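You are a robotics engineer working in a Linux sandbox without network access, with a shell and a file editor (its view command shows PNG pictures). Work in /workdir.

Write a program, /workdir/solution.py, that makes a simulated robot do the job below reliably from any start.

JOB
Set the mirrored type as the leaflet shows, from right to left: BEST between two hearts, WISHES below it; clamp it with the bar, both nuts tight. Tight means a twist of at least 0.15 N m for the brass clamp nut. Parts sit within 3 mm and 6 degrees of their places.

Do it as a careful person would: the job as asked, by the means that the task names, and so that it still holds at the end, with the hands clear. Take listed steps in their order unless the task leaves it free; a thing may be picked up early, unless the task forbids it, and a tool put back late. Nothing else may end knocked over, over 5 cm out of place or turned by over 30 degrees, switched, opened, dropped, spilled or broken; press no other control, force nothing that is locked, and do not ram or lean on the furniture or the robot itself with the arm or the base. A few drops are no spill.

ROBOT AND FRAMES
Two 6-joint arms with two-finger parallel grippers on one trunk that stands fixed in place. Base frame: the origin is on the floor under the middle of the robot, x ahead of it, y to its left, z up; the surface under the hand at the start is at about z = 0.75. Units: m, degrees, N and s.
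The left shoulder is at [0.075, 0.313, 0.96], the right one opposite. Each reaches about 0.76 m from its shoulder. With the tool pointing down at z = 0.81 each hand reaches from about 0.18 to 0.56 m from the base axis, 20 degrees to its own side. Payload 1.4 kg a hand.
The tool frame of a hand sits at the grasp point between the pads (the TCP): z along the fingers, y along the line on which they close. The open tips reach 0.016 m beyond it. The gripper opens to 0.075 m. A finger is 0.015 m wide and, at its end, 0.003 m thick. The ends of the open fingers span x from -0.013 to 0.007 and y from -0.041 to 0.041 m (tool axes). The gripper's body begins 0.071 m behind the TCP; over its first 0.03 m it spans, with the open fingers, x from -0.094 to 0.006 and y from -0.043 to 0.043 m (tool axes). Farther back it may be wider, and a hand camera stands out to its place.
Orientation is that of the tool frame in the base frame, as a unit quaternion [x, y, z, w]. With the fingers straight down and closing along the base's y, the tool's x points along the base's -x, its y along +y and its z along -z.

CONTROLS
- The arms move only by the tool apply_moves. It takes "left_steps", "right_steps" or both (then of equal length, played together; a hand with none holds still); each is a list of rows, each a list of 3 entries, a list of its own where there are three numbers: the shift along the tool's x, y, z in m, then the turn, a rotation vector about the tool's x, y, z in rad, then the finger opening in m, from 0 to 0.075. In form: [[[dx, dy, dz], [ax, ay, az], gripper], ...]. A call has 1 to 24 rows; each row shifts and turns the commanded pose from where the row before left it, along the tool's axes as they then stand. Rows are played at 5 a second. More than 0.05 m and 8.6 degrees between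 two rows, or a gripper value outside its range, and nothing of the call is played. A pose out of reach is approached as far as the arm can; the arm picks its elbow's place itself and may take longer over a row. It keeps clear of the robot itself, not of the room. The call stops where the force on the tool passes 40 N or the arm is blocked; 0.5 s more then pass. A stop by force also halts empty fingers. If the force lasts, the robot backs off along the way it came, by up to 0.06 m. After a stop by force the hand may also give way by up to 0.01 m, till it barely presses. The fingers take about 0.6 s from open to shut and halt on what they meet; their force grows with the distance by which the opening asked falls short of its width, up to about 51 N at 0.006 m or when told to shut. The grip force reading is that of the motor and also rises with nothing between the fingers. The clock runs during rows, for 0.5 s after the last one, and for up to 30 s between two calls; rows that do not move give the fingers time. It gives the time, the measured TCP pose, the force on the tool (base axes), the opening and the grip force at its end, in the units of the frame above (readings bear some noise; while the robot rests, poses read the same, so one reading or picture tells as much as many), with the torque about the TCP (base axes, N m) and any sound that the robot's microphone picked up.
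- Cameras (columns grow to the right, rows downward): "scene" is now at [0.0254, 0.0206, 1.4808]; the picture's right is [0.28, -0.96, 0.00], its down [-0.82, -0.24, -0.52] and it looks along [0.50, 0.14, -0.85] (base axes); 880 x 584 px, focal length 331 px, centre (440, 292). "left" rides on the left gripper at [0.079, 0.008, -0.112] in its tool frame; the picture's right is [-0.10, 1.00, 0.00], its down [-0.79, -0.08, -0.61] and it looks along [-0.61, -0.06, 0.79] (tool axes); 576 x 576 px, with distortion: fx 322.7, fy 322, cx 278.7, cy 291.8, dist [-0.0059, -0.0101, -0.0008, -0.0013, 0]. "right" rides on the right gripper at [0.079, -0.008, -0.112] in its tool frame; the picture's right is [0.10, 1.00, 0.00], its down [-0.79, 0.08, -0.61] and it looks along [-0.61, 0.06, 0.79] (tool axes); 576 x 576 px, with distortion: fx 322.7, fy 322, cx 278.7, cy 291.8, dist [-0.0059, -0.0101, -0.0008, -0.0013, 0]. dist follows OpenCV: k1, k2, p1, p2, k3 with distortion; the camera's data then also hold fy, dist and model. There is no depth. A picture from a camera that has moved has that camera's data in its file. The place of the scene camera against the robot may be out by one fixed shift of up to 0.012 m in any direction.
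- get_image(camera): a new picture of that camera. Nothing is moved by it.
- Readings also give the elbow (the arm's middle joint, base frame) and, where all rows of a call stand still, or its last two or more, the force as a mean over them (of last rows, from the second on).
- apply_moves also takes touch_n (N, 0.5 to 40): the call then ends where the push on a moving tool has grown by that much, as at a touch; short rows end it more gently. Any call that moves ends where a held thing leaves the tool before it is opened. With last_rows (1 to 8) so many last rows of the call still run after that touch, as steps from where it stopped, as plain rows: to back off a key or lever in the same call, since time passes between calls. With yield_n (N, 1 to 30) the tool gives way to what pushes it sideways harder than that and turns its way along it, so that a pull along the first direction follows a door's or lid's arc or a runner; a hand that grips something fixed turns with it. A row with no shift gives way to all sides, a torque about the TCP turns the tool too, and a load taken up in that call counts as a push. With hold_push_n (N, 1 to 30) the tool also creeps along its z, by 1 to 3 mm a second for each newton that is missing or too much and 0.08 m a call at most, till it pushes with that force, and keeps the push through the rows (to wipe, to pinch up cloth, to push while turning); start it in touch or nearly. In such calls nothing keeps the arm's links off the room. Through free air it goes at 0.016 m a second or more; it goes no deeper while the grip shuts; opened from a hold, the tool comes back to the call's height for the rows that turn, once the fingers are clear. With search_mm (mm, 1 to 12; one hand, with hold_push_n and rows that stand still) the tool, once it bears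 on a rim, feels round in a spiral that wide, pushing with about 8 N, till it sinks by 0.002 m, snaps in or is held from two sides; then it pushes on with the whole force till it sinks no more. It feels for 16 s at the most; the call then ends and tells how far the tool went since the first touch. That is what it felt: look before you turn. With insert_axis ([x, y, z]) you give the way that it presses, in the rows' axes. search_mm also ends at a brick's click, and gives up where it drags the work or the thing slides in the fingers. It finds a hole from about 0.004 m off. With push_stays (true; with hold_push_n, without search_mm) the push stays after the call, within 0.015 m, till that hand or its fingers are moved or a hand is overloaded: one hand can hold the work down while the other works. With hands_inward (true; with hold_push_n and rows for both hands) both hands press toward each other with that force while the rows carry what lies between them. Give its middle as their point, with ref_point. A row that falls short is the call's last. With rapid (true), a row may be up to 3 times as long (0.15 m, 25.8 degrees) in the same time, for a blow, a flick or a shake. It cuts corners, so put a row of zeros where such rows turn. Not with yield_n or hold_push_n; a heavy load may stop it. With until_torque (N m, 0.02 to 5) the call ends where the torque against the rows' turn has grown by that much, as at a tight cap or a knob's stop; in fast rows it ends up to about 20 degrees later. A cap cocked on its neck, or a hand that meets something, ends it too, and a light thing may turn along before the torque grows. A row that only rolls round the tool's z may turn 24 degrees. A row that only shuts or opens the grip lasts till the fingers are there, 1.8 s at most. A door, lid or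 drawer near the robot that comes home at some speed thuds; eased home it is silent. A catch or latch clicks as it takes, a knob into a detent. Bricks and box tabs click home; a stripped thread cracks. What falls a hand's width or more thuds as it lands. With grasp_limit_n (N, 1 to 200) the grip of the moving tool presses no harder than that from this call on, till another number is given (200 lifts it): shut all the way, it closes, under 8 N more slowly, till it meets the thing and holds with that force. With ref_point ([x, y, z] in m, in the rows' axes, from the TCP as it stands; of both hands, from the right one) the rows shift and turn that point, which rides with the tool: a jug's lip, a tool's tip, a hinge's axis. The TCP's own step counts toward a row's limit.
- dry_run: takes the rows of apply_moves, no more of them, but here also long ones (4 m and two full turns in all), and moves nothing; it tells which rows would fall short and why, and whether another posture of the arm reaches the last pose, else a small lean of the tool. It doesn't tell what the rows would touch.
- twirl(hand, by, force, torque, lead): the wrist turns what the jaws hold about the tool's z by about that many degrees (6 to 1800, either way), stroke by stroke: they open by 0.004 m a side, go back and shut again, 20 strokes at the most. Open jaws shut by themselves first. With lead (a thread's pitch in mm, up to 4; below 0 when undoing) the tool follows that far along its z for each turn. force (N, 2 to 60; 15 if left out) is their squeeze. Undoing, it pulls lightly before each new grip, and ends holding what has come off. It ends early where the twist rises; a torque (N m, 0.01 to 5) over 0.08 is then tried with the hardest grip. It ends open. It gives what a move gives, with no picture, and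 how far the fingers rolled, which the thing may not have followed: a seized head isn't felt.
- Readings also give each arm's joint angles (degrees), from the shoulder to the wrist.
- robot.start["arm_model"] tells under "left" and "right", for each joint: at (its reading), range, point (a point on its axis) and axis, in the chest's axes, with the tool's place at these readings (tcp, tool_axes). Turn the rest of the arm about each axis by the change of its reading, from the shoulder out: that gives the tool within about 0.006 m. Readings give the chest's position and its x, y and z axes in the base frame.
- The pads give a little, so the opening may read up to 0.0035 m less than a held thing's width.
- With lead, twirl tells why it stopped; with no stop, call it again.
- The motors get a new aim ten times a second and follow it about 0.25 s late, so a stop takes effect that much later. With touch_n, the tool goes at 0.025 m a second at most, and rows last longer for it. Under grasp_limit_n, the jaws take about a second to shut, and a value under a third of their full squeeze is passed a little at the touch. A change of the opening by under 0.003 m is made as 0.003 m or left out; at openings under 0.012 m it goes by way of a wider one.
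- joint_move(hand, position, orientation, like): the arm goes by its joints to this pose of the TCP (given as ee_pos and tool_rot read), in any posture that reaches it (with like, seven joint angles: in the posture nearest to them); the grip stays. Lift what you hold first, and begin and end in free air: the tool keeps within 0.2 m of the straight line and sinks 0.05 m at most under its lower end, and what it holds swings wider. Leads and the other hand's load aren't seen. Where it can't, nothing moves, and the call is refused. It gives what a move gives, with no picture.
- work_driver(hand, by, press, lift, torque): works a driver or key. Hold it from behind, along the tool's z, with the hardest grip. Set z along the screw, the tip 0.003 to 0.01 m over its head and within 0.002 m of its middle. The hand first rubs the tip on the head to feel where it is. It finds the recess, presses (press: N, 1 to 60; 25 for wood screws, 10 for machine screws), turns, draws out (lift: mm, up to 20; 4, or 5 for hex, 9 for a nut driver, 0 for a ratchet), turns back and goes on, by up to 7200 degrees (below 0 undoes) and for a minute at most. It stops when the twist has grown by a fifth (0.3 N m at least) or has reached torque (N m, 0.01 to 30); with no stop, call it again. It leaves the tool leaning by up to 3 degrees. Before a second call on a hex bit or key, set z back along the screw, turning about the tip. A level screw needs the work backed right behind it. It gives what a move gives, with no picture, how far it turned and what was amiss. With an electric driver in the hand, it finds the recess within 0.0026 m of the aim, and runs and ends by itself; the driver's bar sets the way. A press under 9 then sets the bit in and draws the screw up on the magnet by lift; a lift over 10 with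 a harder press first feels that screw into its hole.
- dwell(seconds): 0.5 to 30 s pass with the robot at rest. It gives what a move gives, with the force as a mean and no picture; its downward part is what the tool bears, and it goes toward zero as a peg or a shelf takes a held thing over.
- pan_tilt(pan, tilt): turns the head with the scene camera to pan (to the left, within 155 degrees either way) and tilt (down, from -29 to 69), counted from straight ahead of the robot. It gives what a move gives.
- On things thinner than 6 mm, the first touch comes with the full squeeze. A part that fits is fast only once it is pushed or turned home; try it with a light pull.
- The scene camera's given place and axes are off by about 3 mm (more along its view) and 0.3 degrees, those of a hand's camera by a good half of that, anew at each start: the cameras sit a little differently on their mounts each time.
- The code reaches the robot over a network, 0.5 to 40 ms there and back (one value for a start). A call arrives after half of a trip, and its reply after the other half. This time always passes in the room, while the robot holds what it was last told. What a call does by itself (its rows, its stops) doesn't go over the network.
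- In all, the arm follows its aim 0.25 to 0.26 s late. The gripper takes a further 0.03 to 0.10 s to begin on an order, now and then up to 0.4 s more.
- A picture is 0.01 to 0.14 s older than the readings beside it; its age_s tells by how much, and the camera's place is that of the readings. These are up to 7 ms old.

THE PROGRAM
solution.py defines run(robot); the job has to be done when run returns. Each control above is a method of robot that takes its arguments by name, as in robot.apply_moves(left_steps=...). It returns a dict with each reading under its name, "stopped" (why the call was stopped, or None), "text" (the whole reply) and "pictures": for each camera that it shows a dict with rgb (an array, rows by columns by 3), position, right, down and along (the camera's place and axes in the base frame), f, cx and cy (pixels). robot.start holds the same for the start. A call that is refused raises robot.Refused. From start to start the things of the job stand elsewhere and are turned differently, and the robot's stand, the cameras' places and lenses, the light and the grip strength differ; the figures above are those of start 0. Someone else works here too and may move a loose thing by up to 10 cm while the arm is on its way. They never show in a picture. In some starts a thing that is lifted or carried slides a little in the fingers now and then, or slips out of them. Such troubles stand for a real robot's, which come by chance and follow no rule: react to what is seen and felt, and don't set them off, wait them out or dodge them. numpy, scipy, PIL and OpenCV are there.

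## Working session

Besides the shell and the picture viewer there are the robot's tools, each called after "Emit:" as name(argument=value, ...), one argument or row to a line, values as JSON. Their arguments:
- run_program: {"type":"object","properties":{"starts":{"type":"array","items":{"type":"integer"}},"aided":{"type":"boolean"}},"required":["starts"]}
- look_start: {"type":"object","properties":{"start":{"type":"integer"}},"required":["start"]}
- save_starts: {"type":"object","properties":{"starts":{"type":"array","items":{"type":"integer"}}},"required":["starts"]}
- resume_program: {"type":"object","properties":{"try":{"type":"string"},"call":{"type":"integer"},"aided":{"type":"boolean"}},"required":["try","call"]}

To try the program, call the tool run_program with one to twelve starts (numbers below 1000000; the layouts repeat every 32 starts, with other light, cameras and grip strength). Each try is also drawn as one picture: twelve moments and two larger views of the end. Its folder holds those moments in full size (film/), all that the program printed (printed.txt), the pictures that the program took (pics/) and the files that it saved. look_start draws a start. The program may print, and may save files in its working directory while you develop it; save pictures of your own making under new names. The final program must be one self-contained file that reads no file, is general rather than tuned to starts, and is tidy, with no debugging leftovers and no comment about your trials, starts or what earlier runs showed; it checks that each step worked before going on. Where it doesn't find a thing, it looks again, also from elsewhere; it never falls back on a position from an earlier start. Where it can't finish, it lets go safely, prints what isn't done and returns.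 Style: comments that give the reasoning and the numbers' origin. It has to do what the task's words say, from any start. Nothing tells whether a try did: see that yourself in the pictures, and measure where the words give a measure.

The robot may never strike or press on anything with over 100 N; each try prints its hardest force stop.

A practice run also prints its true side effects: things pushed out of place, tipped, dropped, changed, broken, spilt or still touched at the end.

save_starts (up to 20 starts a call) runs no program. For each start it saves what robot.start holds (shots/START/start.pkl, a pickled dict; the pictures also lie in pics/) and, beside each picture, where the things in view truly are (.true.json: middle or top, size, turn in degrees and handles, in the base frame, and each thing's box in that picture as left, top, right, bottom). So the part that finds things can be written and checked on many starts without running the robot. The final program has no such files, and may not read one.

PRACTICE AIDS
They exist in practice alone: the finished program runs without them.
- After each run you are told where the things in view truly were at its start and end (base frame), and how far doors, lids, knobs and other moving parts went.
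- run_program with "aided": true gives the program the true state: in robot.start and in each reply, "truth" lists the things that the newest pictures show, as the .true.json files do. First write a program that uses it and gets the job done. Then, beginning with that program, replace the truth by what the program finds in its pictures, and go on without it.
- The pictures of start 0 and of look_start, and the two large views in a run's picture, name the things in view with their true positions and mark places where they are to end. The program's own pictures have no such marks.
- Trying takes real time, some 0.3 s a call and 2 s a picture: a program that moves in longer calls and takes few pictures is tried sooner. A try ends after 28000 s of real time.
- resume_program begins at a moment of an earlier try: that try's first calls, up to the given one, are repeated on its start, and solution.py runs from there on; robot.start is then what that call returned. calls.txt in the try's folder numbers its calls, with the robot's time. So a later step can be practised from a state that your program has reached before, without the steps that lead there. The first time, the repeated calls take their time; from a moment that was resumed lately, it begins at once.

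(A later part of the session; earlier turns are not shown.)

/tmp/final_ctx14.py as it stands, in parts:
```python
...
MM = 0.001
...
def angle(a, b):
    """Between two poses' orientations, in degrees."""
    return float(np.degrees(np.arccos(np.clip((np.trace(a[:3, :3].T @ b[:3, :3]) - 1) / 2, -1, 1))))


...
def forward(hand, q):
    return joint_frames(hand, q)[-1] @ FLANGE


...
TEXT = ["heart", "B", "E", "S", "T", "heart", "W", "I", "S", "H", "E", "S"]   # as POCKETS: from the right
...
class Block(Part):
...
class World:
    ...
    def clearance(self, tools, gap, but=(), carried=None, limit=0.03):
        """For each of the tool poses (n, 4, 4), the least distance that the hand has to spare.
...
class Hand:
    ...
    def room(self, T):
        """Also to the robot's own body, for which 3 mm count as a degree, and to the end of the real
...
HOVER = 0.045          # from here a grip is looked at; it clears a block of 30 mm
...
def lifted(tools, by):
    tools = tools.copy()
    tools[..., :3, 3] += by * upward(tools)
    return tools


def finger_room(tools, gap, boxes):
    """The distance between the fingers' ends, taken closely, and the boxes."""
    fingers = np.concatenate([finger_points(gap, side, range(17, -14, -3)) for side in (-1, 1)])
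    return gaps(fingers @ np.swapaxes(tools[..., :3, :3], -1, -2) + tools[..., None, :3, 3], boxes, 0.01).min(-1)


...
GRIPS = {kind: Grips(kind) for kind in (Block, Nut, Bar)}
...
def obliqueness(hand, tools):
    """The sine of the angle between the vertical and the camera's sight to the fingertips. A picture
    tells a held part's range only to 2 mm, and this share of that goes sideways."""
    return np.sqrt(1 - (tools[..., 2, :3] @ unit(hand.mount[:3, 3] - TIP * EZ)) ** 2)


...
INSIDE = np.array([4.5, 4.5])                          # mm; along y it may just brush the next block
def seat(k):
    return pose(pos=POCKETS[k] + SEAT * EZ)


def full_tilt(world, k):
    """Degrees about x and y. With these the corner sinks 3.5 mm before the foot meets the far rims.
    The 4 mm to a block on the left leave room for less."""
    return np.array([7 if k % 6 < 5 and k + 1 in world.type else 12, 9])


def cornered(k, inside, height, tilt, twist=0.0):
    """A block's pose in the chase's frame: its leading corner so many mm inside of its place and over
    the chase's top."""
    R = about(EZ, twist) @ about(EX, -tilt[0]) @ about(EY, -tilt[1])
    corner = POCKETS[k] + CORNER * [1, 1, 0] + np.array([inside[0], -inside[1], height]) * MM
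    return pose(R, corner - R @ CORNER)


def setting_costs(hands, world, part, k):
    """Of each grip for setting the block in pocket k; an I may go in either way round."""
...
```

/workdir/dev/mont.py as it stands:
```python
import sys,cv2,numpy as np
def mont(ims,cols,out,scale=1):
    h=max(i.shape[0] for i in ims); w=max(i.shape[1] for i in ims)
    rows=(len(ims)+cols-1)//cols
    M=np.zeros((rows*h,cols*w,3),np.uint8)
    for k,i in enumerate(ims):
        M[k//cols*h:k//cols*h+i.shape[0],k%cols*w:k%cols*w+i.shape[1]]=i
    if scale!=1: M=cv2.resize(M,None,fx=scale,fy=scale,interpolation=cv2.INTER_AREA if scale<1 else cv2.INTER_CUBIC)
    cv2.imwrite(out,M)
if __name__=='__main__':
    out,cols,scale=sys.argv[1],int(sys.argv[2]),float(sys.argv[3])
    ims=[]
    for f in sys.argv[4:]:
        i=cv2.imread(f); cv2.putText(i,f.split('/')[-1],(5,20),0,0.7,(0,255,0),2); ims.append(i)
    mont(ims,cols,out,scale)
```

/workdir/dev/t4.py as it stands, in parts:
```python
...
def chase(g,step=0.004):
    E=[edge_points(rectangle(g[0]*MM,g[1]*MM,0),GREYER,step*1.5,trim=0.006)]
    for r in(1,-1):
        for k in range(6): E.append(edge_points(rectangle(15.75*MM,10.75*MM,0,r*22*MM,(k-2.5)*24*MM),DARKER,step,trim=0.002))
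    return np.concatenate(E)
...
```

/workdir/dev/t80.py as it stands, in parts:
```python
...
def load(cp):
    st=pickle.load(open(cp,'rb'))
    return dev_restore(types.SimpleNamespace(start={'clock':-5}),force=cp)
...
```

```bash
cd /workdir/dev && cat > t121.py <<'E'
from lib import *
import pickle,sys
def moves(run):
    f=open('/workdir/runs/%s/moves.pkl'%run,'rb')
    while True:
        try: yield pickle.load(f)
        except EOFError: return
run=sys.argv[1];a,b=map(float,sys.argv[2:4])
for m in moves(run):
    if m['clock']>b: break
    if m['clock']>a:
        T,C=forward(m['hand'],m['q']),forward(m['hand'],m['cmd'])
        print('%.1f'%m['clock'],m['hand'][0],m['tag'],(T[:3,3]*1000).round(),'lag',((T-C)[:3,3]*1000).round(1),'%.1f'%angle(T,C),np.round(m['F']),m['gap'])
E
python3 t121.py 041_start111 751 825; echo; python3 t121.py 041_start101 1000 1001; grep -n "CHECKPOINT type" ../runs/041_start101/dev.txt; grep -n -A12 "bar check 0.77" ../runs/041_start101/dev.txt | cut -c1-200; grep -n " 751.3 s" ../runs/041_start111/calls.txt
```

```text
751.3 l survey [472.  38. 913.] lag [-2.3  0.1  0.5] 0.5 [-0. -0. -0.] 0.0281
756.0 l survey [270. 449. 928.] lag [2.9 0.5 1. ] 0.3 [3. 1. 1.] 0.0281
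760.3 r take [ 590. -106.  827.] lag [-1.8 -0.5  0.8] 0.5 [-3. -0.  0.] 0.054
761.6 r take [ 593. -106.  810.] lag [ 0.4 -0.3  3.4] 0.5 [6. 1. 0.] 0.031
762.6 r take [ 593. -103.  793.] lag [-0.4 -0.1  1.3] 0.4 [ 3. -0.  0.] 0.031
763.5 r take [ 596. -105.  782.] lag [-0.3  0.5  1.8] 0.3 [-1.  0.  0.] 0.031
764.8 r take [ 597. -105.  782.] lag [0.2 0.5 1.9] 0.1 [-0.  0.  0.] 0.0191
765.9 r take [ 590. -105.  821.] lag [-0.4  0.7 -3.9] 0.1 [ 2. -1. -1.] 0.0191
767.8 r bar [ 502. -107.  821.] lag [-0.8 -1.1 -5.5] 1.0 [ 5.  1. -3.] 0.0191
768.6 r bar [ 502. -106.  819.] lag [-0.8  0.3 -0.3] 0.9 [ 1. -0.  0.] 0.0191
769.3 r bar [ 504. -106.  814.] lag [0.5 0.2 0.7] 0.7 [0. 0. 0.] 0.0191
770.2 r bar [ 502. -110.  806.] lag [ 0.3 -0.8  1.2] 0.8 [0. 1. 1.] 0.0191
772.0 r bar [ 501. -107.  795.] lag [4.5 3.1 7.4] 1.6 [-1.  1.  1.] 0.0191
775.7 r bar [ 500. -104.  787.] lag [ 5.   3.6 13.8] 3.5 [-0. -2.  1.] 0.0187
777.2 r bar [ 501. -104.  786.] lag [10.2  6.9 21.6] 4.1 [-0. -1.  5.] 0.0187
778.0 r bar [ 501. -105.  788.] lag [ 1.4 -2.2  3. ] 0.5 [ 2. -1.  0.] 0.0187
778.9 r bar [ 501. -105.  786.] lag [ 1.2 -1.6  1.2] 0.3 [1. 0. 0.] 0.0248
780.0 r bar [ 496. -105.  828.] lag [ 0.4 -1.2 -2.5] 0.2 [ 2. -1. -0.] 0.0248
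782.2 r survey [505. -82. 874.] lag [0.2 0.  2.8] 0.4 [-6. -4. -1.] 0.0248
787.2 r survey [453. -78. 855.] lag [ 0.7 -0.9 -3.3] 0.5 [2. 2. 0.] 0.0248
790.4 r survey [ 276. -437.  931.] lag [ 2.3 -0.8 -0. ] 0.4 [ 1.  0. -1.] 0.0248
793.8 l survey [434. 103. 899.] lag [-2.5  1.7 -3.5] 0.5 [-3.  2. -0.] 0.0281
796.1 l survey [480.  88. 872.] lag [-2.2 -1.   1.2] 0.4 [-5.  2.  1.] 0.0281
801.4 l take [499.  79. 860.] lag [0.7 0.5 1.9] 0.6 [ 2. -2.  0.] 0.054
802.9 l take [503.  75. 842.] lag [-0.1 -0.6  3.3] 0.7 [-6.  3.  0.] 0.031
803.8 l take [502.  75. 826.] lag [-0.6 -0.1  2.6] 0.3 [-0. -0.  1.] 0.031
804.7 l take [503.  74. 816.] lag [ 0.7 -0.   4.6] 0.4 [ 2. -1.  1.] 0.031
806.0 l take [504.  74. 815.] lag [ 0.8 -0.   3.8] 0.4 [-0.  0.  0.] 0.0191
807.1 l take [503.  73. 834.] lag [  0.6  -2.  -21.6] 0.7 [-5.  2. -8.] 0.0191
809.9 l put [405. 281. 826.] lag [ 51.5 -44.8  11.7] 14.7 [ 12. -13.  -3.] 0.0191
811.1 l put [407. 282. 822.] lag [ 53.  -45.2  27.2] 15.7 [ 4. -9. 12.] 0.0191
812.8 l put [329. 353. 771.] lag [12.  -4.8  8.4] 2.8 [ 1. -2.  6.] 0.0187
814.0 l put [331. 348. 771.] lag [-3.7 10.6  5.1] 3.1 [-3.  2.  5.] 0.0187
815.1 l put [346. 336. 769.] lag [-0.5 14.5 10.4] 4.4 [-1.  2. 10.] 0.0187
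815.8 l put [345. 338. 770.] lag [3.  4.7 7.6] 1.6 [ 1. -0.  6.] 0.0187
817.1 l put [345. 338. 770.] lag [2.3 4.9 8.1] 1.6 [0. 0. 2.] 0.0317
818.2 l put [341. 335. 805.] lag [-2.1  1.5 -2.4] 0.5 [-0.  1. -0.] 0.0317
819.1 l put [341. 334. 806.] lag [-1.5  1.  -1.9] 0.4 [ 0. -0. -0.] 0.0547
822.0 l survey [461.  26. 909.] lag [-1.6  0.5  0.1] 0.4 [ 2. -3. -0.] 0.0547
825.0 l survey [500.  24. 870.] lag [-0.7  0.3  1.5] 0.3 [-2.  1. -1.] 0.0547

1000.2 r set11 [436. 116. 805.] lag [-0.1 -0.9 -1.8] 0.4 [-1. -0. -0.] 0.0279
284:CHECKPOINT type t=699.6
387:CHECKPOINT type t=1024.3
300:   bar check 0.77 [  -0.06  107.38    1.26   -1.42 -106.96   27.99] [([-1, 2, 20], 12, -90.0)]
301-## bar right cost 2.27 at [ -1. -91.  30.] up [0.11 0.12 0.99] z [-0.22  0.11 -0.97] w 19.2 ('stop', array([-150.,  -92.]), array([ 0., -0.,  1.])) t=752
302-   reached [-0.19 -0.83 -1.47]
303-   held 0.44 [-1.13  1.18 -1.47]
304-   took 0.82 [0.19 0.   1.47] 0.0 0.0183
305-   held 0.26 [1.77 1.06 1.26]
306-   STOP stopped in row 5 (right hand): the held thing left the tool; the commanded pose is now the measured one [0.0, -0.07, -0.03] 
307-   FAIL: the right hand was stopped: stopped in row 5 (right hand): the held thing left the tool; the commanded pose is now the measured one
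308->> Trying again: the right hand was stopped: stopped in row 5 (right hand): the held thing left the tool; the commanded pose is now the measured one.
309-   bar 0.80 [-130.     93.95  -17.03] [-0.11  0.99 -0.  ] [-0.  0.  1.] [([-120, 2, -17], 180, -83.0)]
310-   bar check 0.80 [-131.74  109.85  -21.03 -108.18 -104.86  -20.98] [([-120, 2, -17], 180, -83.0)]
311-   chase [-0.85  1.39 -0.73] 0.85 653 1
312-   chase [-1.5   1.52  0.33] 0.90 554 1
--
410:   bar check 0.77 [   0.7   107.8    -0.1     0.33 -108.2     0.71] [([-1, 1, 6], 180, -90.0)]
411-CHECKPOINT bar t=1082.2
412-   chase [-1.55  0.72 -0.92] 0.87 381 1
413-   chase [ 0.15  0.64 -1.14] 0.91 741 1
414-   chase [-1.85 -0.03 -1.64] 0.78 572 1
415-   see nut ['0.43', '0.44', '0.43', '0.29'] 13.7 [-0.01 -0.02  1.  ] True
416-## nut right cost 2.33 at [  98. -347.  -16.] up [0. 0. 1.] z [-0.  0. -1.] w 24.0 home t=1090
417-   relief 1.5 True 0.0
418-   reached [-0.68  1.01 -0.61]
419-   held 0.72 [-0.35  0.39 -0.17]
420-   took 0.76 [ 1.03 -0.39  0.78] 0.1 0.0225
421-   first stroke 255 150 0.4985820909565385
422-   held 0.66 [-0.89  0.11  1.74]
563:563 751.3 s apply_moves
564:564 751.3 s get_image
```

```bash
cd /workdir/dev && cat lib.py | head -60; cat t119.py; cat t80.py; cat ed.py; cat ../src/i_survey.py ../src/h_setup.py
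```

```text
import glob as _g
for _f in sorted(_g.glob('/workdir/src/*.py')): exec(compile(open(_f).read(),_f,'exec'))
import pickle,json,sys,time,glob,os
from mont import mont
np.set_printoptions(precision=2,suppress=True,linewidth=170)
def load_views(run):
    out=[]
    with open(glob.glob(f'/workdir/runs/{run}/views.pkl')[0],'rb') as f:
        while True:
            try: out.append(pickle.load(f))
            except EOFError: return out
def mkview(r):
    g=r['given']
    rgb=cv2.imdecode(r['png'],1)[...,::-1].copy()
    v=View(dict(rgb=rgb,f=r['focal'][0],fy=r['focal'][1],cx=r['centre'][0]+.5,cy=r['centre'][1]+.5,dist=r['dist'],right=g[:3,0],down=g[:3,1],along=g[:3,2],position=g[:3,3]),BODY_ROW);v.camera=r['camera'];v.rgb=rgb[:400]
    v.tool=r['tool'];v.q=r['q'];v.rec=r
    hide_hand(v,r['gap'])
    return v
def canvas(v,s=2): return cv2.resize(v.rgb[...,::-1],None,fx=s,fy=s,interpolation=cv2.INTER_CUBIC)
def dots(im,v,P,col=(0,255,0),s=2,r=1):
    for p in v.project(P).reshape(-1,2): cv2.circle(im,tuple(np.rint((p+.5)*s-.5).astype(int).tolist()),r,col,-1) if r else im.__setitem__(tuple(np.clip(np.rint((p[::-1]+.5)*s-.5).astype(int),0,np.array(im.shape[:2])-1)),col)
    return im
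def load_all(path):
    out=[]
    with open(path,'rb') as f:
        while True:
            try: out.append(pickle.load(f))
            except EOFError: return out
CH=np.array([(.455,.04),(.505,.04),(.505,-.01),(.505,-.11),(.505,.09),(.455,.09),(.555,-.06)])
def dataset(run):
    R=load_views(run);C=pickle.load(open(f'/workdir/runs/{run}/C.pkl','rb'))['C']
    off=np.append(C[:2,3]-CH[np.argmin(np.linalg.norm(CH-C[:2,3],axis=1))],0)
    T={}
    s=int(run.split('start')[1])%32
    ts=[t for c in ('scene','left','right') for t in json.load(open(f'/workdir/shots/{s}/pics/000_{c}.true.json'))['things']]+[t for r in R for t in r['truth'] or []]
    for t in ts:
        if 'size' in t and ('block' in t['name'] or 'nut' in t['name']):
            t=dict(t);t['p']=np.array(t['centre'])+off;t['short']=t['name'].replace(' type block','').replace('letter ','').replace('brass clamp ','')
            if not any(u['name']==t['name'] and np.linalg.norm(u['p']-t['p'])<.004 for u in T.values()): T[len(T)]=t
    return [r for r in R if r['tag']=='survey'],C,list(T.values())
SURVEYS=['014_start%d'%s for s in (0,1,2,3,4,5,6,7,8,10,13,14)]
def dbg(*a): pass
# bar finder on the first survey views, with perturbed head estimates
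from lib import *
import lib
lib.dbg=lambda *a:None
rng=np.random.default_rng(0)
for d in sorted(glob.glob('/workdir/runs/03[56]_start*/views.pkl')):
    run=d.split('/')[-2]
    R=[]
    with open(d,'rb') as f:
        try:
            while len(R)<30: R.append(pickle.load(f))
        except Exception: pass
    R=[r for r in R if r['tag']=='survey' and not r.get('parts')]
    if not R: continue
    C=pickle.load(open(f'/workdir/runs/{run}/C.pkl','rb'))['C'];W=World(C)
    out=[];t=time.time()
    for off in ((-12,-12),(9,9),(12,6),(-5,3)):
        eye=np.array([.03,0,1.48])
        ends=[apply(C,np.array([97+o,y+rng.normal()*3,2])*MM) for o,y in zip(off,(120,-120))]
        options=[[eye+(e-eye)*((CHASE_Z+z*MM-eye[2])/(e[2]-eye[2])) for z in (0,-17,-8,28)] for e in ends]
        bar=fit_bar([mkview(r) for r in R],W,[bar_between(a,b) for a,b in itertools.product(*options)])
        out.append('%.2f %s'%(bar.merit,((inv(C)@bar.pose)[:3,3]*1000).round()))
    print(run,len(R),*out,'%.1fs'%((time.time()-t)/4),flush=True)
from lib import *
import lib,types
lib.dbg=print
exec(open('devlog.py').read().split('def dev_restore')[1].join(['def dev_restore','']).replace("pickle.dump(dict(C=st['C']),open('C.pkl','wb'))","pass"))
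_JOB=[]
def load(cp):
    st=pickle.load(open(cp,'rb'))
    return dev_restore(types.SimpleNamespace(start={'clock':-5}),force=cp)
if __name__=='__main__':
    job=load('/workdir/runs/029_start18/cp_fill1.pkl');W=job.world;H=job.hands
    print(W.chase[:3,3],[np.degrees(h.errors[:6]).round(1) for h in H])
    for k in range(2,12):
        p=Block(np.eye(4));p.glyph=TEXT[k]
        c=setting_costs(H,W,p,k)
        print(k,TEXT[k],[ (np.isfinite(c[h]).sum(), round(c[h].min(),2)) for h in range(2)])
        p.pose=W.chase@seat(k);p.home=True;p.pocket=k;W.parts.append(p)
def sub(path, old, new):
    path='/workdir/src/'+path+('' if path.endswith('.py') else '.py')
    s=open(path).read()
    assert s.count(old)==1, (path, s.count(old), old)
    open(path,'w').write(s.replace(old,new))
def between(path, start, end, new):
    path='/workdir/src/'+path+('' if path.endswith('.py') else '.py')
    s=open(path).read();a=s.index(start);b=len(s) if end is None else s.index(end,a)
    open(path,'w').write(s[:a]+new+s[b:])
# ---------------------------------------------------------------- looking over the desk

def desk_grid(chase, xs, ys, step=0.03):
    """Points at a block's half height over this stretch of the chase's frame."""
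    return apply(chase, [[x, y, 0.0] for x in np.arange(xs[0], xs[1] + 1e-6, step)
                         for y in np.arange(ys[0], ys[1] + 1e-6, step)])


def look_over(hand, world, spots, times=3, most=12):
    """Takes pictures till each spot has shown so many times, each time from another side."""
    targets = spots[np.unique(np.floor(spots[:, :2] / 0.06), axis=0, return_index=True)[1]]
    turns = [tool_down(*t) for t in itertools.product(range(-150, 151, 30), (-15, 0, 15, 30), (-20, 0, 20))]
    options = np.array([hand.viewpoint(np.zeros(3), R, away, 17) for R in turns for away in (0.22, 0.27)])
    options = np.concatenate([options + pose(np.zeros((3, 3)), target) * [[1], [1], [1], [0]] for target in targets])
    options = options[hand.room(options) > 8]
    options = options[np.random.default_rng(len(world.parts)).permutation(len(options))[:1200]]
    options = options[world.clearance(options, hand.gap, limit=0.04) > 0.025]
    if not len(options):
        return []
    cameras = options @ hand.camera_in_tool
    sights = spots - cameras[:, None, :3, 3]
    ranges = np.linalg.norm(sights, axis=2)
    free = cv2.erode(hand.blank.free, np.ones((41, 41), np.uint8), borderValue=0)
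    px = np.clip(np.rint(hand.blank.pixels(sights @ cameras[:, :3, :3])).astype(int), 0, np.array(free.shape[::-1]) - 1)
    sights /= ranges[..., None]
    # Beyond 0.35 m a letter's stroke is under 4 pixels wide; in a flat view things hide each other.
    worth = free[px[..., 1], px[..., 0]] * (ranges < 0.35) * (sights[..., 2] < -0.6) * np.minimum(1, 0.28 / ranges)
    need, chosen = np.full(len(spots), float(times)), []
    while len(chosen) < most:
        gain = worth @ np.where(need > 0.3, need, 0) ** 1.5
        best = gain.argmax()
        if gain[best] < 0.5 + 0.04 * len(spots):
            break
        chosen.append(options[best])
        need -= worth[best]
        worth = worth * np.where(worth[best] > 0, np.minimum(1, np.linalg.norm(sights - sights[best], axis=2) / 0.35), 1)
    views = []
    while chosen:
        nearest = np.abs(hand.joints(np.array(chosen))[0] - hand.q).max(1).argmin()
        hand.travel(chosen.pop(nearest), world)
        views.append(hand.look())
    return views
# ---------------------------------------------------------------- finding the chase, calibrating

HEAD_AIMS = ((0, 58), (15, 50), (-15, 50))      # pan and tilt


def levelled(T, z):
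    return pose(about(EZ, heading(T[:3, 0])), [T[0, 3], T[1, 3], z])


def find_chase(robot):
    """With the head's camera. Its error of about a centimetre only shifts the frame of all that
    follows, as the arms are then calibrated against the chase."""
    for pan, tilt in HEAD_AIMS:
        robot.pan_tilt(pan=pan, tilt=tilt)
        view = View(robot.get_image(camera="scene")["pictures"]["scene"])
        guesses = [pose(about(EZ, yaw), [x, y, CHASE_Z]) for x in np.arange(0.35, 0.66, 0.05)
                   for y in np.arange(-0.2, 0.21, 0.1) for yaw in range(-16, 17, 4)]
        fits = []
        for T in search_picture(view, guesses, 30):
            T[:3, 3] = view.on_plane(view.project(T[:3, 3]), CHASE_Z)
            fits.append(fit_pose([view], chase_edges(), levelled(T, CHASE_Z), loose((20, 20, 5), (0.3, 0.3, 5)), (3, 2, 2)))
        T, share, _ = max(fits, key=lambda f: f[1])
        if share > 0.55:
            return levelled(T, CHASE_Z)
    raise Failure("the chase was not found")


def calibrate(hand, world, looks=8):
    """Looks at the chase from postures that differ as much as they can in every joint."""
    chase = world.chase
    options = np.array([hand.viewpoint(apply(chase, [0, along * hand.side, 0]), tool_down(*turns), away, lead)
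                        for turns in itertools.product(range(-150, 151, 30), (-10, 5, 20, 35), (-25, 0, 25))
                        for away, lead, along in ((0.18, 25, 0.03), (0.23, 22, 0.0), (0.23, 32, 0.04), (0.28, 30, 0.0))])
    options = options[hand.room(options) > 8]
    spare = world.clearance(options, OPEN, limit=0.08)
    q = hand.joints(options)[0]
    q = q / q.std(0)
    novelty = 100.0 - np.linalg.norm(q - q.mean(0), axis=1)
    for _ in range(looks + 5):
        # Until the first pictures are in, the fingers may be 3 cm from where they are thought to be.
        hand.margin = 0.05 if len(hand.samples) < 2 else 0.025
        best = np.argmax(np.where(spare > hand.margin, novelty, -1))
        novelty = np.minimum(novelty, np.linalg.norm(q - q[best], axis=1))
        hand.travel(options[best], world)
        view = hand.look()
        # Before the first fit the camera may point 6 degrees off, which is 35 pixels.
        guesses = [chase @ pose(about(EZ, turn), [0, 0, dz]) for turn in (-6, -3, 0, 3, 6) for dz in (-0.015, 0, 0.015)]
        fits = [fit_pose([view], chase_edges(), T, loose(30, 10), (8, 6, 4, 3, 2, 2))
                for T in search_picture(view, guesses, 70)]
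        seen, share, count = max(fits, key=lambda f: f[1])
        if share > 0.7 and count > 150:
            hand.learn(view, seen, chase)
        if len(hand.samples) == looks:
            break
    if len(hand.samples) < 5:
        raise Failure(f"the {hand.name} camera didn't see the chase often enough")
    hand.margin = TRAVEL_MARGIN
```

```bash
cd /workdir/dev && head -3 ../runs/041_start114/dev.txt; grep -n "^##\|FAIL\|CHECK" ../runs/041_start114/dev.txt | cut -c1-170 | head -24; cat > t122.py <<'E'
from t80 import *
lib.dbg=lambda *a:None
for cp in ['041_start114/cp_fill2','033_start18/cp_fill2','033_start50/cp_fill2','036_start82/cp_fill2','032_start18/cp_fill2']:
    try: job=load('/workdir/runs/%s.pkl'%cp)
    except Exception as e: print(cp,e);continue
    W=job.world;H=job.hands
    print(cp,W.chase[:3,3]*1000,[(np.degrees(h.errors[:6]).round(1),(h.errors[6:9]*1000).round()) for h in H])
    W.parts=[p for p in W.parts if not p.home]
    for k in range(0,7):
        p=Block(np.eye(4));p.glyph=TEXT[k]
        c=setting_costs(H,W,p,k)
        g=GRIPS[Block];T=W.chase@seat(k)@g.tools[g.widths==.022];ti=W.chase@cornered(k,INSIDE,-5,full_tilt(W,k))@g.tools[g.widths==.022]
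        print(k,TEXT[k],[ (int(np.isfinite(c[h]).sum()), float(round(c[h].min(),2))) for h in range(2)],'best room',[float(np.minimum(h.room(T),h.room(ti))[T[...,2,2]<-.6].max().round(1)) for h in H])
        p.pose=W.chase@seat(k);p.home=True;p.pocket=k;W.parts.append(p)
E
python3 t122.py
```

```text
left 8 [-0.31  0.35  0.16 -0.28 -0.52 -0.08] [-1.34  9.09  3.9 ] [ 0.66 -0.22 -0.23] [ 0.03  0.85 -0.68]
right 8 [-0.22  0.43  0.08  0.    1.49  2.23] [-5.64  0.48  3.06] [-0.37 -0.29 -0.17] [-0.3  -0.84 -1.69]
   bar 0.71 [97.57 90.63 -0.16] [0. 1. 0.] [ 0. -0.  1.] [([96, 0, 0], 0, -90.0)]
22:CHECKPOINT survey t=144.9
23:## heart block left cost 2.42 at [-52. 272.   3.] up [ 0. -0.  1.] z [ 0.  0. -1.] w 20.0 ('stop', array([-180.,    0.]), array([0., 0., 1.])) t=144
29:## heart block right cost 1.42 at [-181.    1.   -6.] up [-0. -0.  1.] z [ 0.34 -0.   -0.94] w 22.0 home t=175
46:CHECKPOINT fill0 t=211.1
47:## B block right cost 2.20 at [   4. -190.    3.] up [-0.  0.  1.] z [-0.64  0.   -0.77] w 22.0 home t=211
64:CHECKPOINT fill1 t=240.8
65:## E block left cost 3.83 at [-79. 222.  -0.] up [ 0.28 -0.32  0.91] z [-0.16  0.28 -0.95] w 22.0 ('stop', array([-150.,  270.]), array([ 0., -0.,  1.])) t=240
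66:   FAIL: the E block isn't where it should be
69:## E block left cost 4.37 at [-95. 232. -11.] up [ 0. -1.  0.] z [-0.77  0.   -0.64] w 22.0 ('stop', array([-150.,  270.]), array([ 0.  , -0.17,  0.98])) t=262
75:## E block right cost 3.16 at [-153.  267.   -6.] up [-0.  0.  1.] z [-0.64  0.   -0.77] w 22.0 home t=286
92:CHECKPOINT fill2 t=320.7
93:   FAIL: the S block is out of reach
96:   FAIL: the S block is out of reach
100:   FAIL: the S block is out of reach
103:   FAIL: the S block is out of reach
106:   FAIL: the S block is out of reach
109:   FAIL: the S block is out of reach
112:   FAIL: the S block is out of reach
115:   FAIL: the S block is out of reach
118:   FAIL: the S block is out of reach
121:   FAIL: the block is out of reach
124:   FAIL: the block is out of reach
127:   FAIL: the block is out of reach
130:   FAIL: the block is out of reach
041_start114/cp_fill2 [549.01 -57.2  771.  ] [(array([-0.3,  0.4,  0.2, -0.3, -0.5, -0.1]), array([-1.,  9.,  4.])), (array([-0.2,  0.4,  0.1,  0. ,  1.5,  2.2]), array([-6.,  0.,  3.]))]
0 heart [(0, inf), (63, 0.34)] best room [-15.7, 26.0]
1 B [(0, inf), (4, 1.35)] best room [-8.3, 25.7]
2 E [(0, inf), (3, 1.65)] best room [-5.6, 24.3]
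3 S [(0, inf), (0, inf)] best room [2.6, 21.9]
4 T [(4, 6.15), (0, inf)] best room [9.8, 18.2]
5 heart [(8, 2.14), (0, inf)] best room [15.8, 13.3]
6 W [(9, 5.19), (106, 0.11)] best room [14.2, 44.0]
033_start18/cp_fill2 [558.04 -67.13 771.  ] [(array([ 0. ,  0.4,  0.3, -0.3, -0.6, -0.1]), array([ 4., -7.,  3.])), (array([-0. ,  0.4,  0.2,  0. ,  1.8,  2.3]), array([  3., -12.,   2.]))]
0 heart [(0, inf), (53, 0.41)] best room [-15.9, 24.1]
1 B [(0, inf), (9, 1.4)] best room [-7.9, 24.0]
2 E [(0, inf), (9, 1.69)] best room [-5.2, 22.7]
3 S [(0, inf), (3, 2.13)] best room [1.2, 20.5]
4 T [(0, inf), (1, 2.85)] best room [8.1, 16.9]
5 heart [(10, 2.08), (3, 2.89)] best room [13.9, 12.2]
6 W [(8, 5.24), (104, 0.11)] best room [13.5, 43.4]
033_start50/cp_fill2 [547.   -56.22 771.  ] [(array([ 0.1, -0.1,  0.5, -0.6, -0.7, -0.1]), array([-8.,  5.,  5.])), (array([-0.1,  0.1,  0.9, -0.3,  1.4,  2.6]), array([-5.,  2.,  3.]))]
0 heart [(0, inf), (60, 0.38)] best room [-16.1, 24.5]
1 B [(0, inf), (7, 1.37)] best room [-8.7, 24.5]
2 E [(0, inf), (7, 1.66)] best room [-5.5, 23.3]
3 S [(0, inf), (2, 2.65)] best room [0.5, 21.1]
4 T [(0, inf), (0, inf)] best room [7.6, 17.6]
5 heart [(9, 2.28), (0, inf)] best room [13.5, 12.9]
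6 W [(7, 5.34), (108, 0.11)] best room [12.4, 43.3]
036_start82/cp_fill2 [559.43 -66.03 771.  ] [(array([ 0. ,  0.1,  0.4,  0. , -0.7, -0. ]), array([ 6., -6., -0.])), (array([-0. ,  0.7,  1. , -0.5,  1.4,  2.8]), array([ 7., -9.,  2.]))]
0 heart [(0, inf), (52, 0.42)] best room [-15.9, 23.5]
1 B [(0, inf), (7, 1.4)] best room [-8.2, 23.6]
2 E [(0, inf), (7, 1.68)] best room [-5.5, 22.5]
3 S [(0, inf), (2, 2.58)] best room [2.0, 20.4]
4 T [(2, 5.71), (1, 3.11)] best room [9.0, 17.0]
5 heart [(10, 2.14), (2, 3.11)] best room [14.8, 12.4]
6 W [(9, 5.2), (107, 0.11)] best room [14.0, 42.7]
032_start18/cp_fill2 [558.04 -67.13 771.  ] [(array([ 0. ,  0.4,  0.3, -0.3, -0.6, -0.1]), array([ 4., -7.,  3.])), (array([-0. ,  0.4,  0.2,  0. ,  1.8,  2.3]), array([  3., -12.,   2.]))]
0 heart [(0, inf), (53, 0.41)] best room [-15.9, 24.1]
1 B [(0, inf), (9, 1.4)] best room [-7.9, 24.0]
2 E [(0, inf), (9, 1.69)] best room [-5.2, 22.7]
3 S [(0, inf), (3, 2.27)] best room [1.2, 20.5]
4 T [(0, inf), (1, 2.97)] best room [8.1, 16.9]
5 heart [(10, 2.06), (3, 3.02)] best room [13.9, 12.2]
6 W [(8, 5.24), (106, 0.11)] best room [13.5, 43.4]
```

```bash
cd /workdir/dev && sed -n 1,140p ../src/a_geometry.py
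```

```text
import collections
import copy
import itertools

import cv2
import numpy as np
from scipy.spatial.transform import Rotation

MM = 0.001
EX, EY, EZ = np.eye(3)
HANDS = ("left", "right")


class Failure(Exception):
    """A step didn't work."""


# ---------------------------------------------------------------- poses (4 x 4 matrices)

def pose(rot=None, pos=None):
    out = np.eye(4)
    if rot is not None:
        out[:3, :3] = rot
    if pos is not None:
        out[:3, 3] = pos
    return out


def inv(T):
    return pose(T[:3, :3].T, -T[:3, :3].T @ T[:3, 3])


def rotation(vector):
    return cv2.Rodrigues(np.asarray(vector, float))[0]


def rotvec(R):
    return Rotation.from_matrix(R).as_rotvec()


def about(axis, degrees):
    return rotation(np.asarray(axis, float) * np.radians(degrees))


def apply(T, points):
    return np.asarray(points) @ T[:3, :3].T + T[:3, 3]


def shifted(T, by):
    return pose(T[:3, :3], T[:3, 3] + by)


def unit(v):
    return v / (np.linalg.norm(v, axis=-1, keepdims=True) + 1e-12)


def distance(a, b):
    """Between two poses' origins."""
    return float(np.linalg.norm(a[:3, 3] - b[:3, 3]))


def angle(a, b):
    """Between two poses' orientations, in degrees."""
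    return float(np.degrees(np.arccos(np.clip((np.trace(a[:3, :3].T @ b[:3, :3]) - 1) / 2, -1, 1))))


def heading(v):
    return float(np.degrees(np.arctan2(v[1], v[0])))


def tool_down(yaw, pitch=0.0, roll=0.0):
    """Fingers down and the camera on the robot's side, then turned by yaw about the vertical.
    pitch turns about the closing line (above 0 the camera comes down), roll tips that line."""
    return about(EZ, yaw) @ about(EX, roll) @ about(EY, -pitch) @ np.diag([-1.0, 1.0, -1.0])


# ---------------------------------------------------------------- the arm
# Link lengths and ranges are those of robot.start["arm_model"]. The joints are counted so that
# both arms share one formula: 1 and 6 about +z, 2 to 4 about +y, 5 about +x.

ARM_BASE = {"left": np.array([0.06, 0.3, 0.96]), "right": np.array([0.06, -0.3, 0.96])}
SHOULDER_OUT, UPPER_ARM, FOREARM, WRIST_LINK = 0.02, 0.264, np.array([0.245, 0.06]), 0.074
WRIST_IN_TOOL = np.array([-0.044, 0.0, -0.1663])
JOINT_LOW = np.radians([-145, -88, 2, -88, -88, -118])
JOINT_HIGH = np.radians([145, 118, 156, 88, 88, 118])      # the elbow less, as the hand would meet the arm
JOINT_AXES = np.array([EZ, EY, EY, EY, EX, EZ])
JOINT_ZERO = np.radians([0, 0, 90, 90, 0, 0])
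LINKS = np.array([[0, 0, 0], [SHOULDER_OUT, 0, 0], [0, 0, UPPER_ARM], [FOREARM[0], 0, FOREARM[1]],
                  [0, 0, -WRIST_LINK], [0, 0, 0]])
FLANGE = pose(np.diag([-1.0, 1.0, -1.0]), [WRIST_IN_TOOL[0], 0.0, WRIST_IN_TOOL[2]])


def joint_frames(hand, q):
    T = pose(pos=ARM_BASE[hand])
    frames = []
    for link, axis, turn in zip(LINKS, JOINT_AXES, q - JOINT_ZERO):
        T = T @ pose(rotation(axis * turn), link)
        frames.append(T)
    return frames


def forward(hand, q):
    return joint_frames(hand, q)[-1] @ FLANGE


def inverse(hand, T):
    """Joint angles (elbow up) for tool poses of shape (..., 4, 4), and the room that is left in
    degrees to the nearest joint's end or to the stretched arm; below 0 is out of reach."""
    R = T[..., :3, :3]
    wrist = T[..., :3, 3] + R @ WRIST_IN_TOOL - ARM_BASE[hand]
    q1 = np.arctan2(wrist[..., 1], wrist[..., 0])
    out = np.stack([np.cos(q1), np.sin(q1), 0 * q1], -1)
    side = np.stack([-np.sin(q1), np.cos(q1), 0 * q1], -1)
    z = R[..., 2]
    q5 = np.arcsin(np.clip((z * side).sum(-1), -1, 1))
    slope = np.arctan2(-(z * out).sum(-1), -z[..., 2])
    axis5 = out * np.cos(slope)[..., None] - EZ * np.sin(slope)[..., None]
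    q6 = np.arctan2(-(R[..., 1] * axis5).sum(-1), -(R[..., 0] * axis5).sum(-1))
    r = np.hypot(wrist[..., 0], wrist[..., 1]) + WRIST_LINK * np.sin(slope) - SHOULDER_OUT
    h = wrist[..., 2] + WRIST_LINK * np.cos(slope)
    fore, span = np.hypot(*FOREARM), np.hypot(r, h)
    cosine = (span ** 2 - UPPER_ARM ** 2 - fore ** 2) / (2 * UPPER_ARM * fore)
    bend = np.arccos(np.clip(cosine, -1, 0.993))      # it stays 1 mm short of being stretched
    q2 = np.arctan2(r, h) - np.arctan2(fore * np.sin(bend), UPPER_ARM + fore * np.cos(bend))
    q3 = bend + np.arctan2(FOREARM[1], FOREARM[0])
    q = np.stack([q1, q2, q3, slope + np.pi - q2 - q3, q5, q6], -1)
    room = np.degrees(np.minimum(q - JOINT_LOW, JOINT_HIGH - q).min(-1))
    # A nearly stretched arm is ill-conditioned: 1 mm of spare span counts as 1 degree of room.
    return q, np.minimum(room, (UPPER_ARM + fore - span) / MM)


def read_pose(reply, hand):
    return pose(Rotation.from_quat(reply[hand + "_tool_rot"]).as_matrix(), reply[hand + "_ee_pos"])


def between(a, b, share):
    """The pose that lies this share of the way from a to b."""
    turn = rotvec(a[:3, :3].T @ b[:3, :3])
    return pose(a[:3, :3] @ rotation(turn * share), a[:3, 3] + share * (b[:3, 3] - a[:3, 3]))
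```

```bash
cd /workdir/dev && cat > t123.py <<'E'
from t80 import *
lib.dbg=lambda *a:None
for cp in ['041_start114/cp_fill2','033_start50/cp_fill2']:
    job=load('/workdir/runs/%s.pkl'%cp)
    W=job.world;H=job.hands
    W.parts=[p for p in W.parts if not p.home]
    g=GRIPS[Block]
    for k in range(0,5):
        p=Block(np.eye(4));p.glyph=TEXT[k]
        if k>=3:
          for h in H:
            rows=[]
            for j in np.nonzero(g.widths==.022)[0]:
              for t in range(36):
                for v in range(g.tools.shape[2]):
                    if not np.isfinite(g.costs[j,t,v]): continue
                    G=g.tools[j,t,v];T=W.chase@seat(k)@G;ti=W.chase@cornered(k,INSIDE,-5,full_tilt(W,k))@G
                    if T[2,2]>-.4: continue
                    r=[float(x) for x in (h.room(T),h.room(lifted(T,.02))+3,h.room(ti),h.room(lifted(ti,HOVER))+3)]
                    if min(r)<1: continue
                    sp=float(finger_room(T,16*MM,W.type_boxes)/MM)
                    cr=float(np.min([W.clearance(lifted(T[None],by),.028,[p],limit=.012) for by in (0,.012,.026,HOVER)])/MM)
                    if sp<0.3: continue
                    rows.append((j,t,v,round(np.degrees(np.arccos(-T[2,2]))),round(np.degrees(np.arccos(-ti[2,2]))),np.round(r,1),round(sp,1),round(cr,1),round(float(g.costs[j,t,v]),2),round(float(1.2*obliqueness(h,ti)**6),2)))
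            print(cp,k,h.name)
            for r in sorted(rows,key=lambda r:-min(r[5].min()-6,3*(r[6]-1.5),3*r[7]))[:6]: print('   ',*r)
        p.pose=W.chase@seat(k);p.home=True;p.pocket=k;W.parts.append(p)
E
python3 t123.py
```

```text
041_start114/cp_fill2 3 left
    0 31 13 50 63 [ 1.9  3.1 37.  40.2] 10.0 -1.3 0.4 1.19
    0 31 12 50 63 [ 1.1  2.2 37.1 40.3] 8.7 1.5 0.34 1.19
    0 30 12 60 72 [20.3 22.5 28.6 31.8] 9.2 -7.4 0.34 1.02
    0 30 14 60 72 [19.9 21.9 28.7 31.9] 7.8 -8.9 0.4 1.02
    0 30 6 60 72 [19.7 21.9 28.8 32. ] 6.6 -10.0 0.12 1.02
    0 30 16 60 72 [19.4 21.3 28.8 31.9] 6.3 -10.4 0.46 1.02
041_start114/cp_fill2 3 right
    4 31 5 50 39 [19.1 19.9 30.9 32.5] 1.3 3.0 0.48 0.81
    4 32 4 40 29 [ 5.2  5.5 17.2 18.1] 1.2 2.8 0.12 0.49
    4 31 11 50 39 [19.3 20.  31.5 32.9] 1.1 1.8 0.6 0.81
    4 31 17 50 39 [19.5 20.1 32.  33.1] 1.1 3.0 0.82 0.81
    4 32 17 40 29 [ 4.8  4.8 17.3 17.5] 3.6 5.4 0.82 0.49
    4 32 11 40 29 [ 4.7  4.7 16.9 17.4] 3.6 4.3 0.6 0.49
041_start114/cp_fill2 4 left
    0 31 16 50 63 [ 6.9  7.8 35.7 38.9] 4.8 2.5 0.46 1.19
    0 31 14 50 63 [ 7.6  8.6 35.6 38.8] 6.8 0.2 0.4 1.19
    0 31 10 50 63 [ 6.4  7.4 35.9 39. ] 2.5 0.6 0.24 1.19
    0 31 17 50 63 [ 6.1  6.9 35.8 39. ] 2.9 4.4 0.82 1.19
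    0 31 11 50 63 [ 5.6  6.5 36.  39.1] 0.6 2.5 0.6 1.19
    4 3 17 30 43 [1.9 3.5 2.2 5. ] 10.0 -0.9 0.82 0.0
041_start114/cp_fill2 4 right
    4 31 17 50 39 [15.3 16.  24.9 26.1] 1.1 0.9 0.82 0.81
    4 31 11 50 39 [15.1 15.8 24.3 25.8] 1.1 -1.0 0.6 0.81
    4 31 5 50 39 [14.7 15.5 23.6 25.3] 1.1 -3.6 0.48 0.81
033_start50/cp_fill2 3 left
    0 30 12 60 72 [17.9 20.  28.3 31.5] 9.9 -7.9 0.34 1.02
    0 30 14 60 72 [17.4 19.4 28.4 31.6] 8.4 -9.4 0.4 1.02
    0 30 2 60 72 [15.8 18.  29.  32.2] 2.3 -10.4 0.06 1.02
    0 30 6 60 72 [17.2 19.4 28.6 31.8] 7.3 -10.4 0.12 1.02
    0 30 8 60 72 [16.7 18.8 28.7 31.8] 5.8 -10.4 0.18 1.02
    0 30 10 60 72 [16.3 18.3 28.7 31.9] 4.3 -10.4 0.24 1.02
033_start50/cp_fill2 3 right
    4 31 11 50 39 [18.7 19.3 31.5 32.8] 1.6 1.8 0.6 0.81
    4 31 17 50 39 [18.8 19.4 31.9 33.1] 1.5 3.0 0.82 0.81
    4 32 16 40 29 [ 5.4  5.4 18.5 18.9] 1.5 3.4 0.46 0.5
    4 32 10 40 29 [ 5.2  5.3 18.1 18.7] 1.5 1.9 0.24 0.5
    4 32 17 40 29 [ 4.6  4.6 17.7 17.9] 4.0 5.4 0.82 0.5
    4 31 5 50 39 [18.5 19.2 30.9 32.5] 1.0 3.0 0.48 0.81
033_start50/cp_fill2 4 left
    0 31 14 50 63 [ 5.4  6.4 35.4 38.5] 7.4 0.2 0.4 1.19
    0 31 16 50 63 [ 4.7  5.6 35.5 38.6] 5.5 2.5 0.46 1.19
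    0 31 10 50 63 [ 4.2  5.2 35.6 38.8] 3.2 0.6 0.24 1.19
    0 31 17 50 63 [ 4.   4.8 35.6 38.7] 3.6 4.4 0.82 1.19
    0 31 11 50 63 [ 3.5  4.4 35.8 38.9] 1.3 2.5 0.6 1.19
    0 31 8 50 63 [ 4.9  6.  35.5 38.7] 5.1 -1.7 0.18 1.19
033_start50/cp_fill2 4 right
    4 31 17 50 39 [14.9 15.5 25.  26.3] 1.4 0.9 0.82 0.81
    4 31 11 50 39 [14.6 15.3 24.5 26. ] 1.4 -1.0 0.6 0.81
    4 31 5 50 39 [14.3 15.1 23.8 25.5] 0.9 -3.6 0.48 0.81
```

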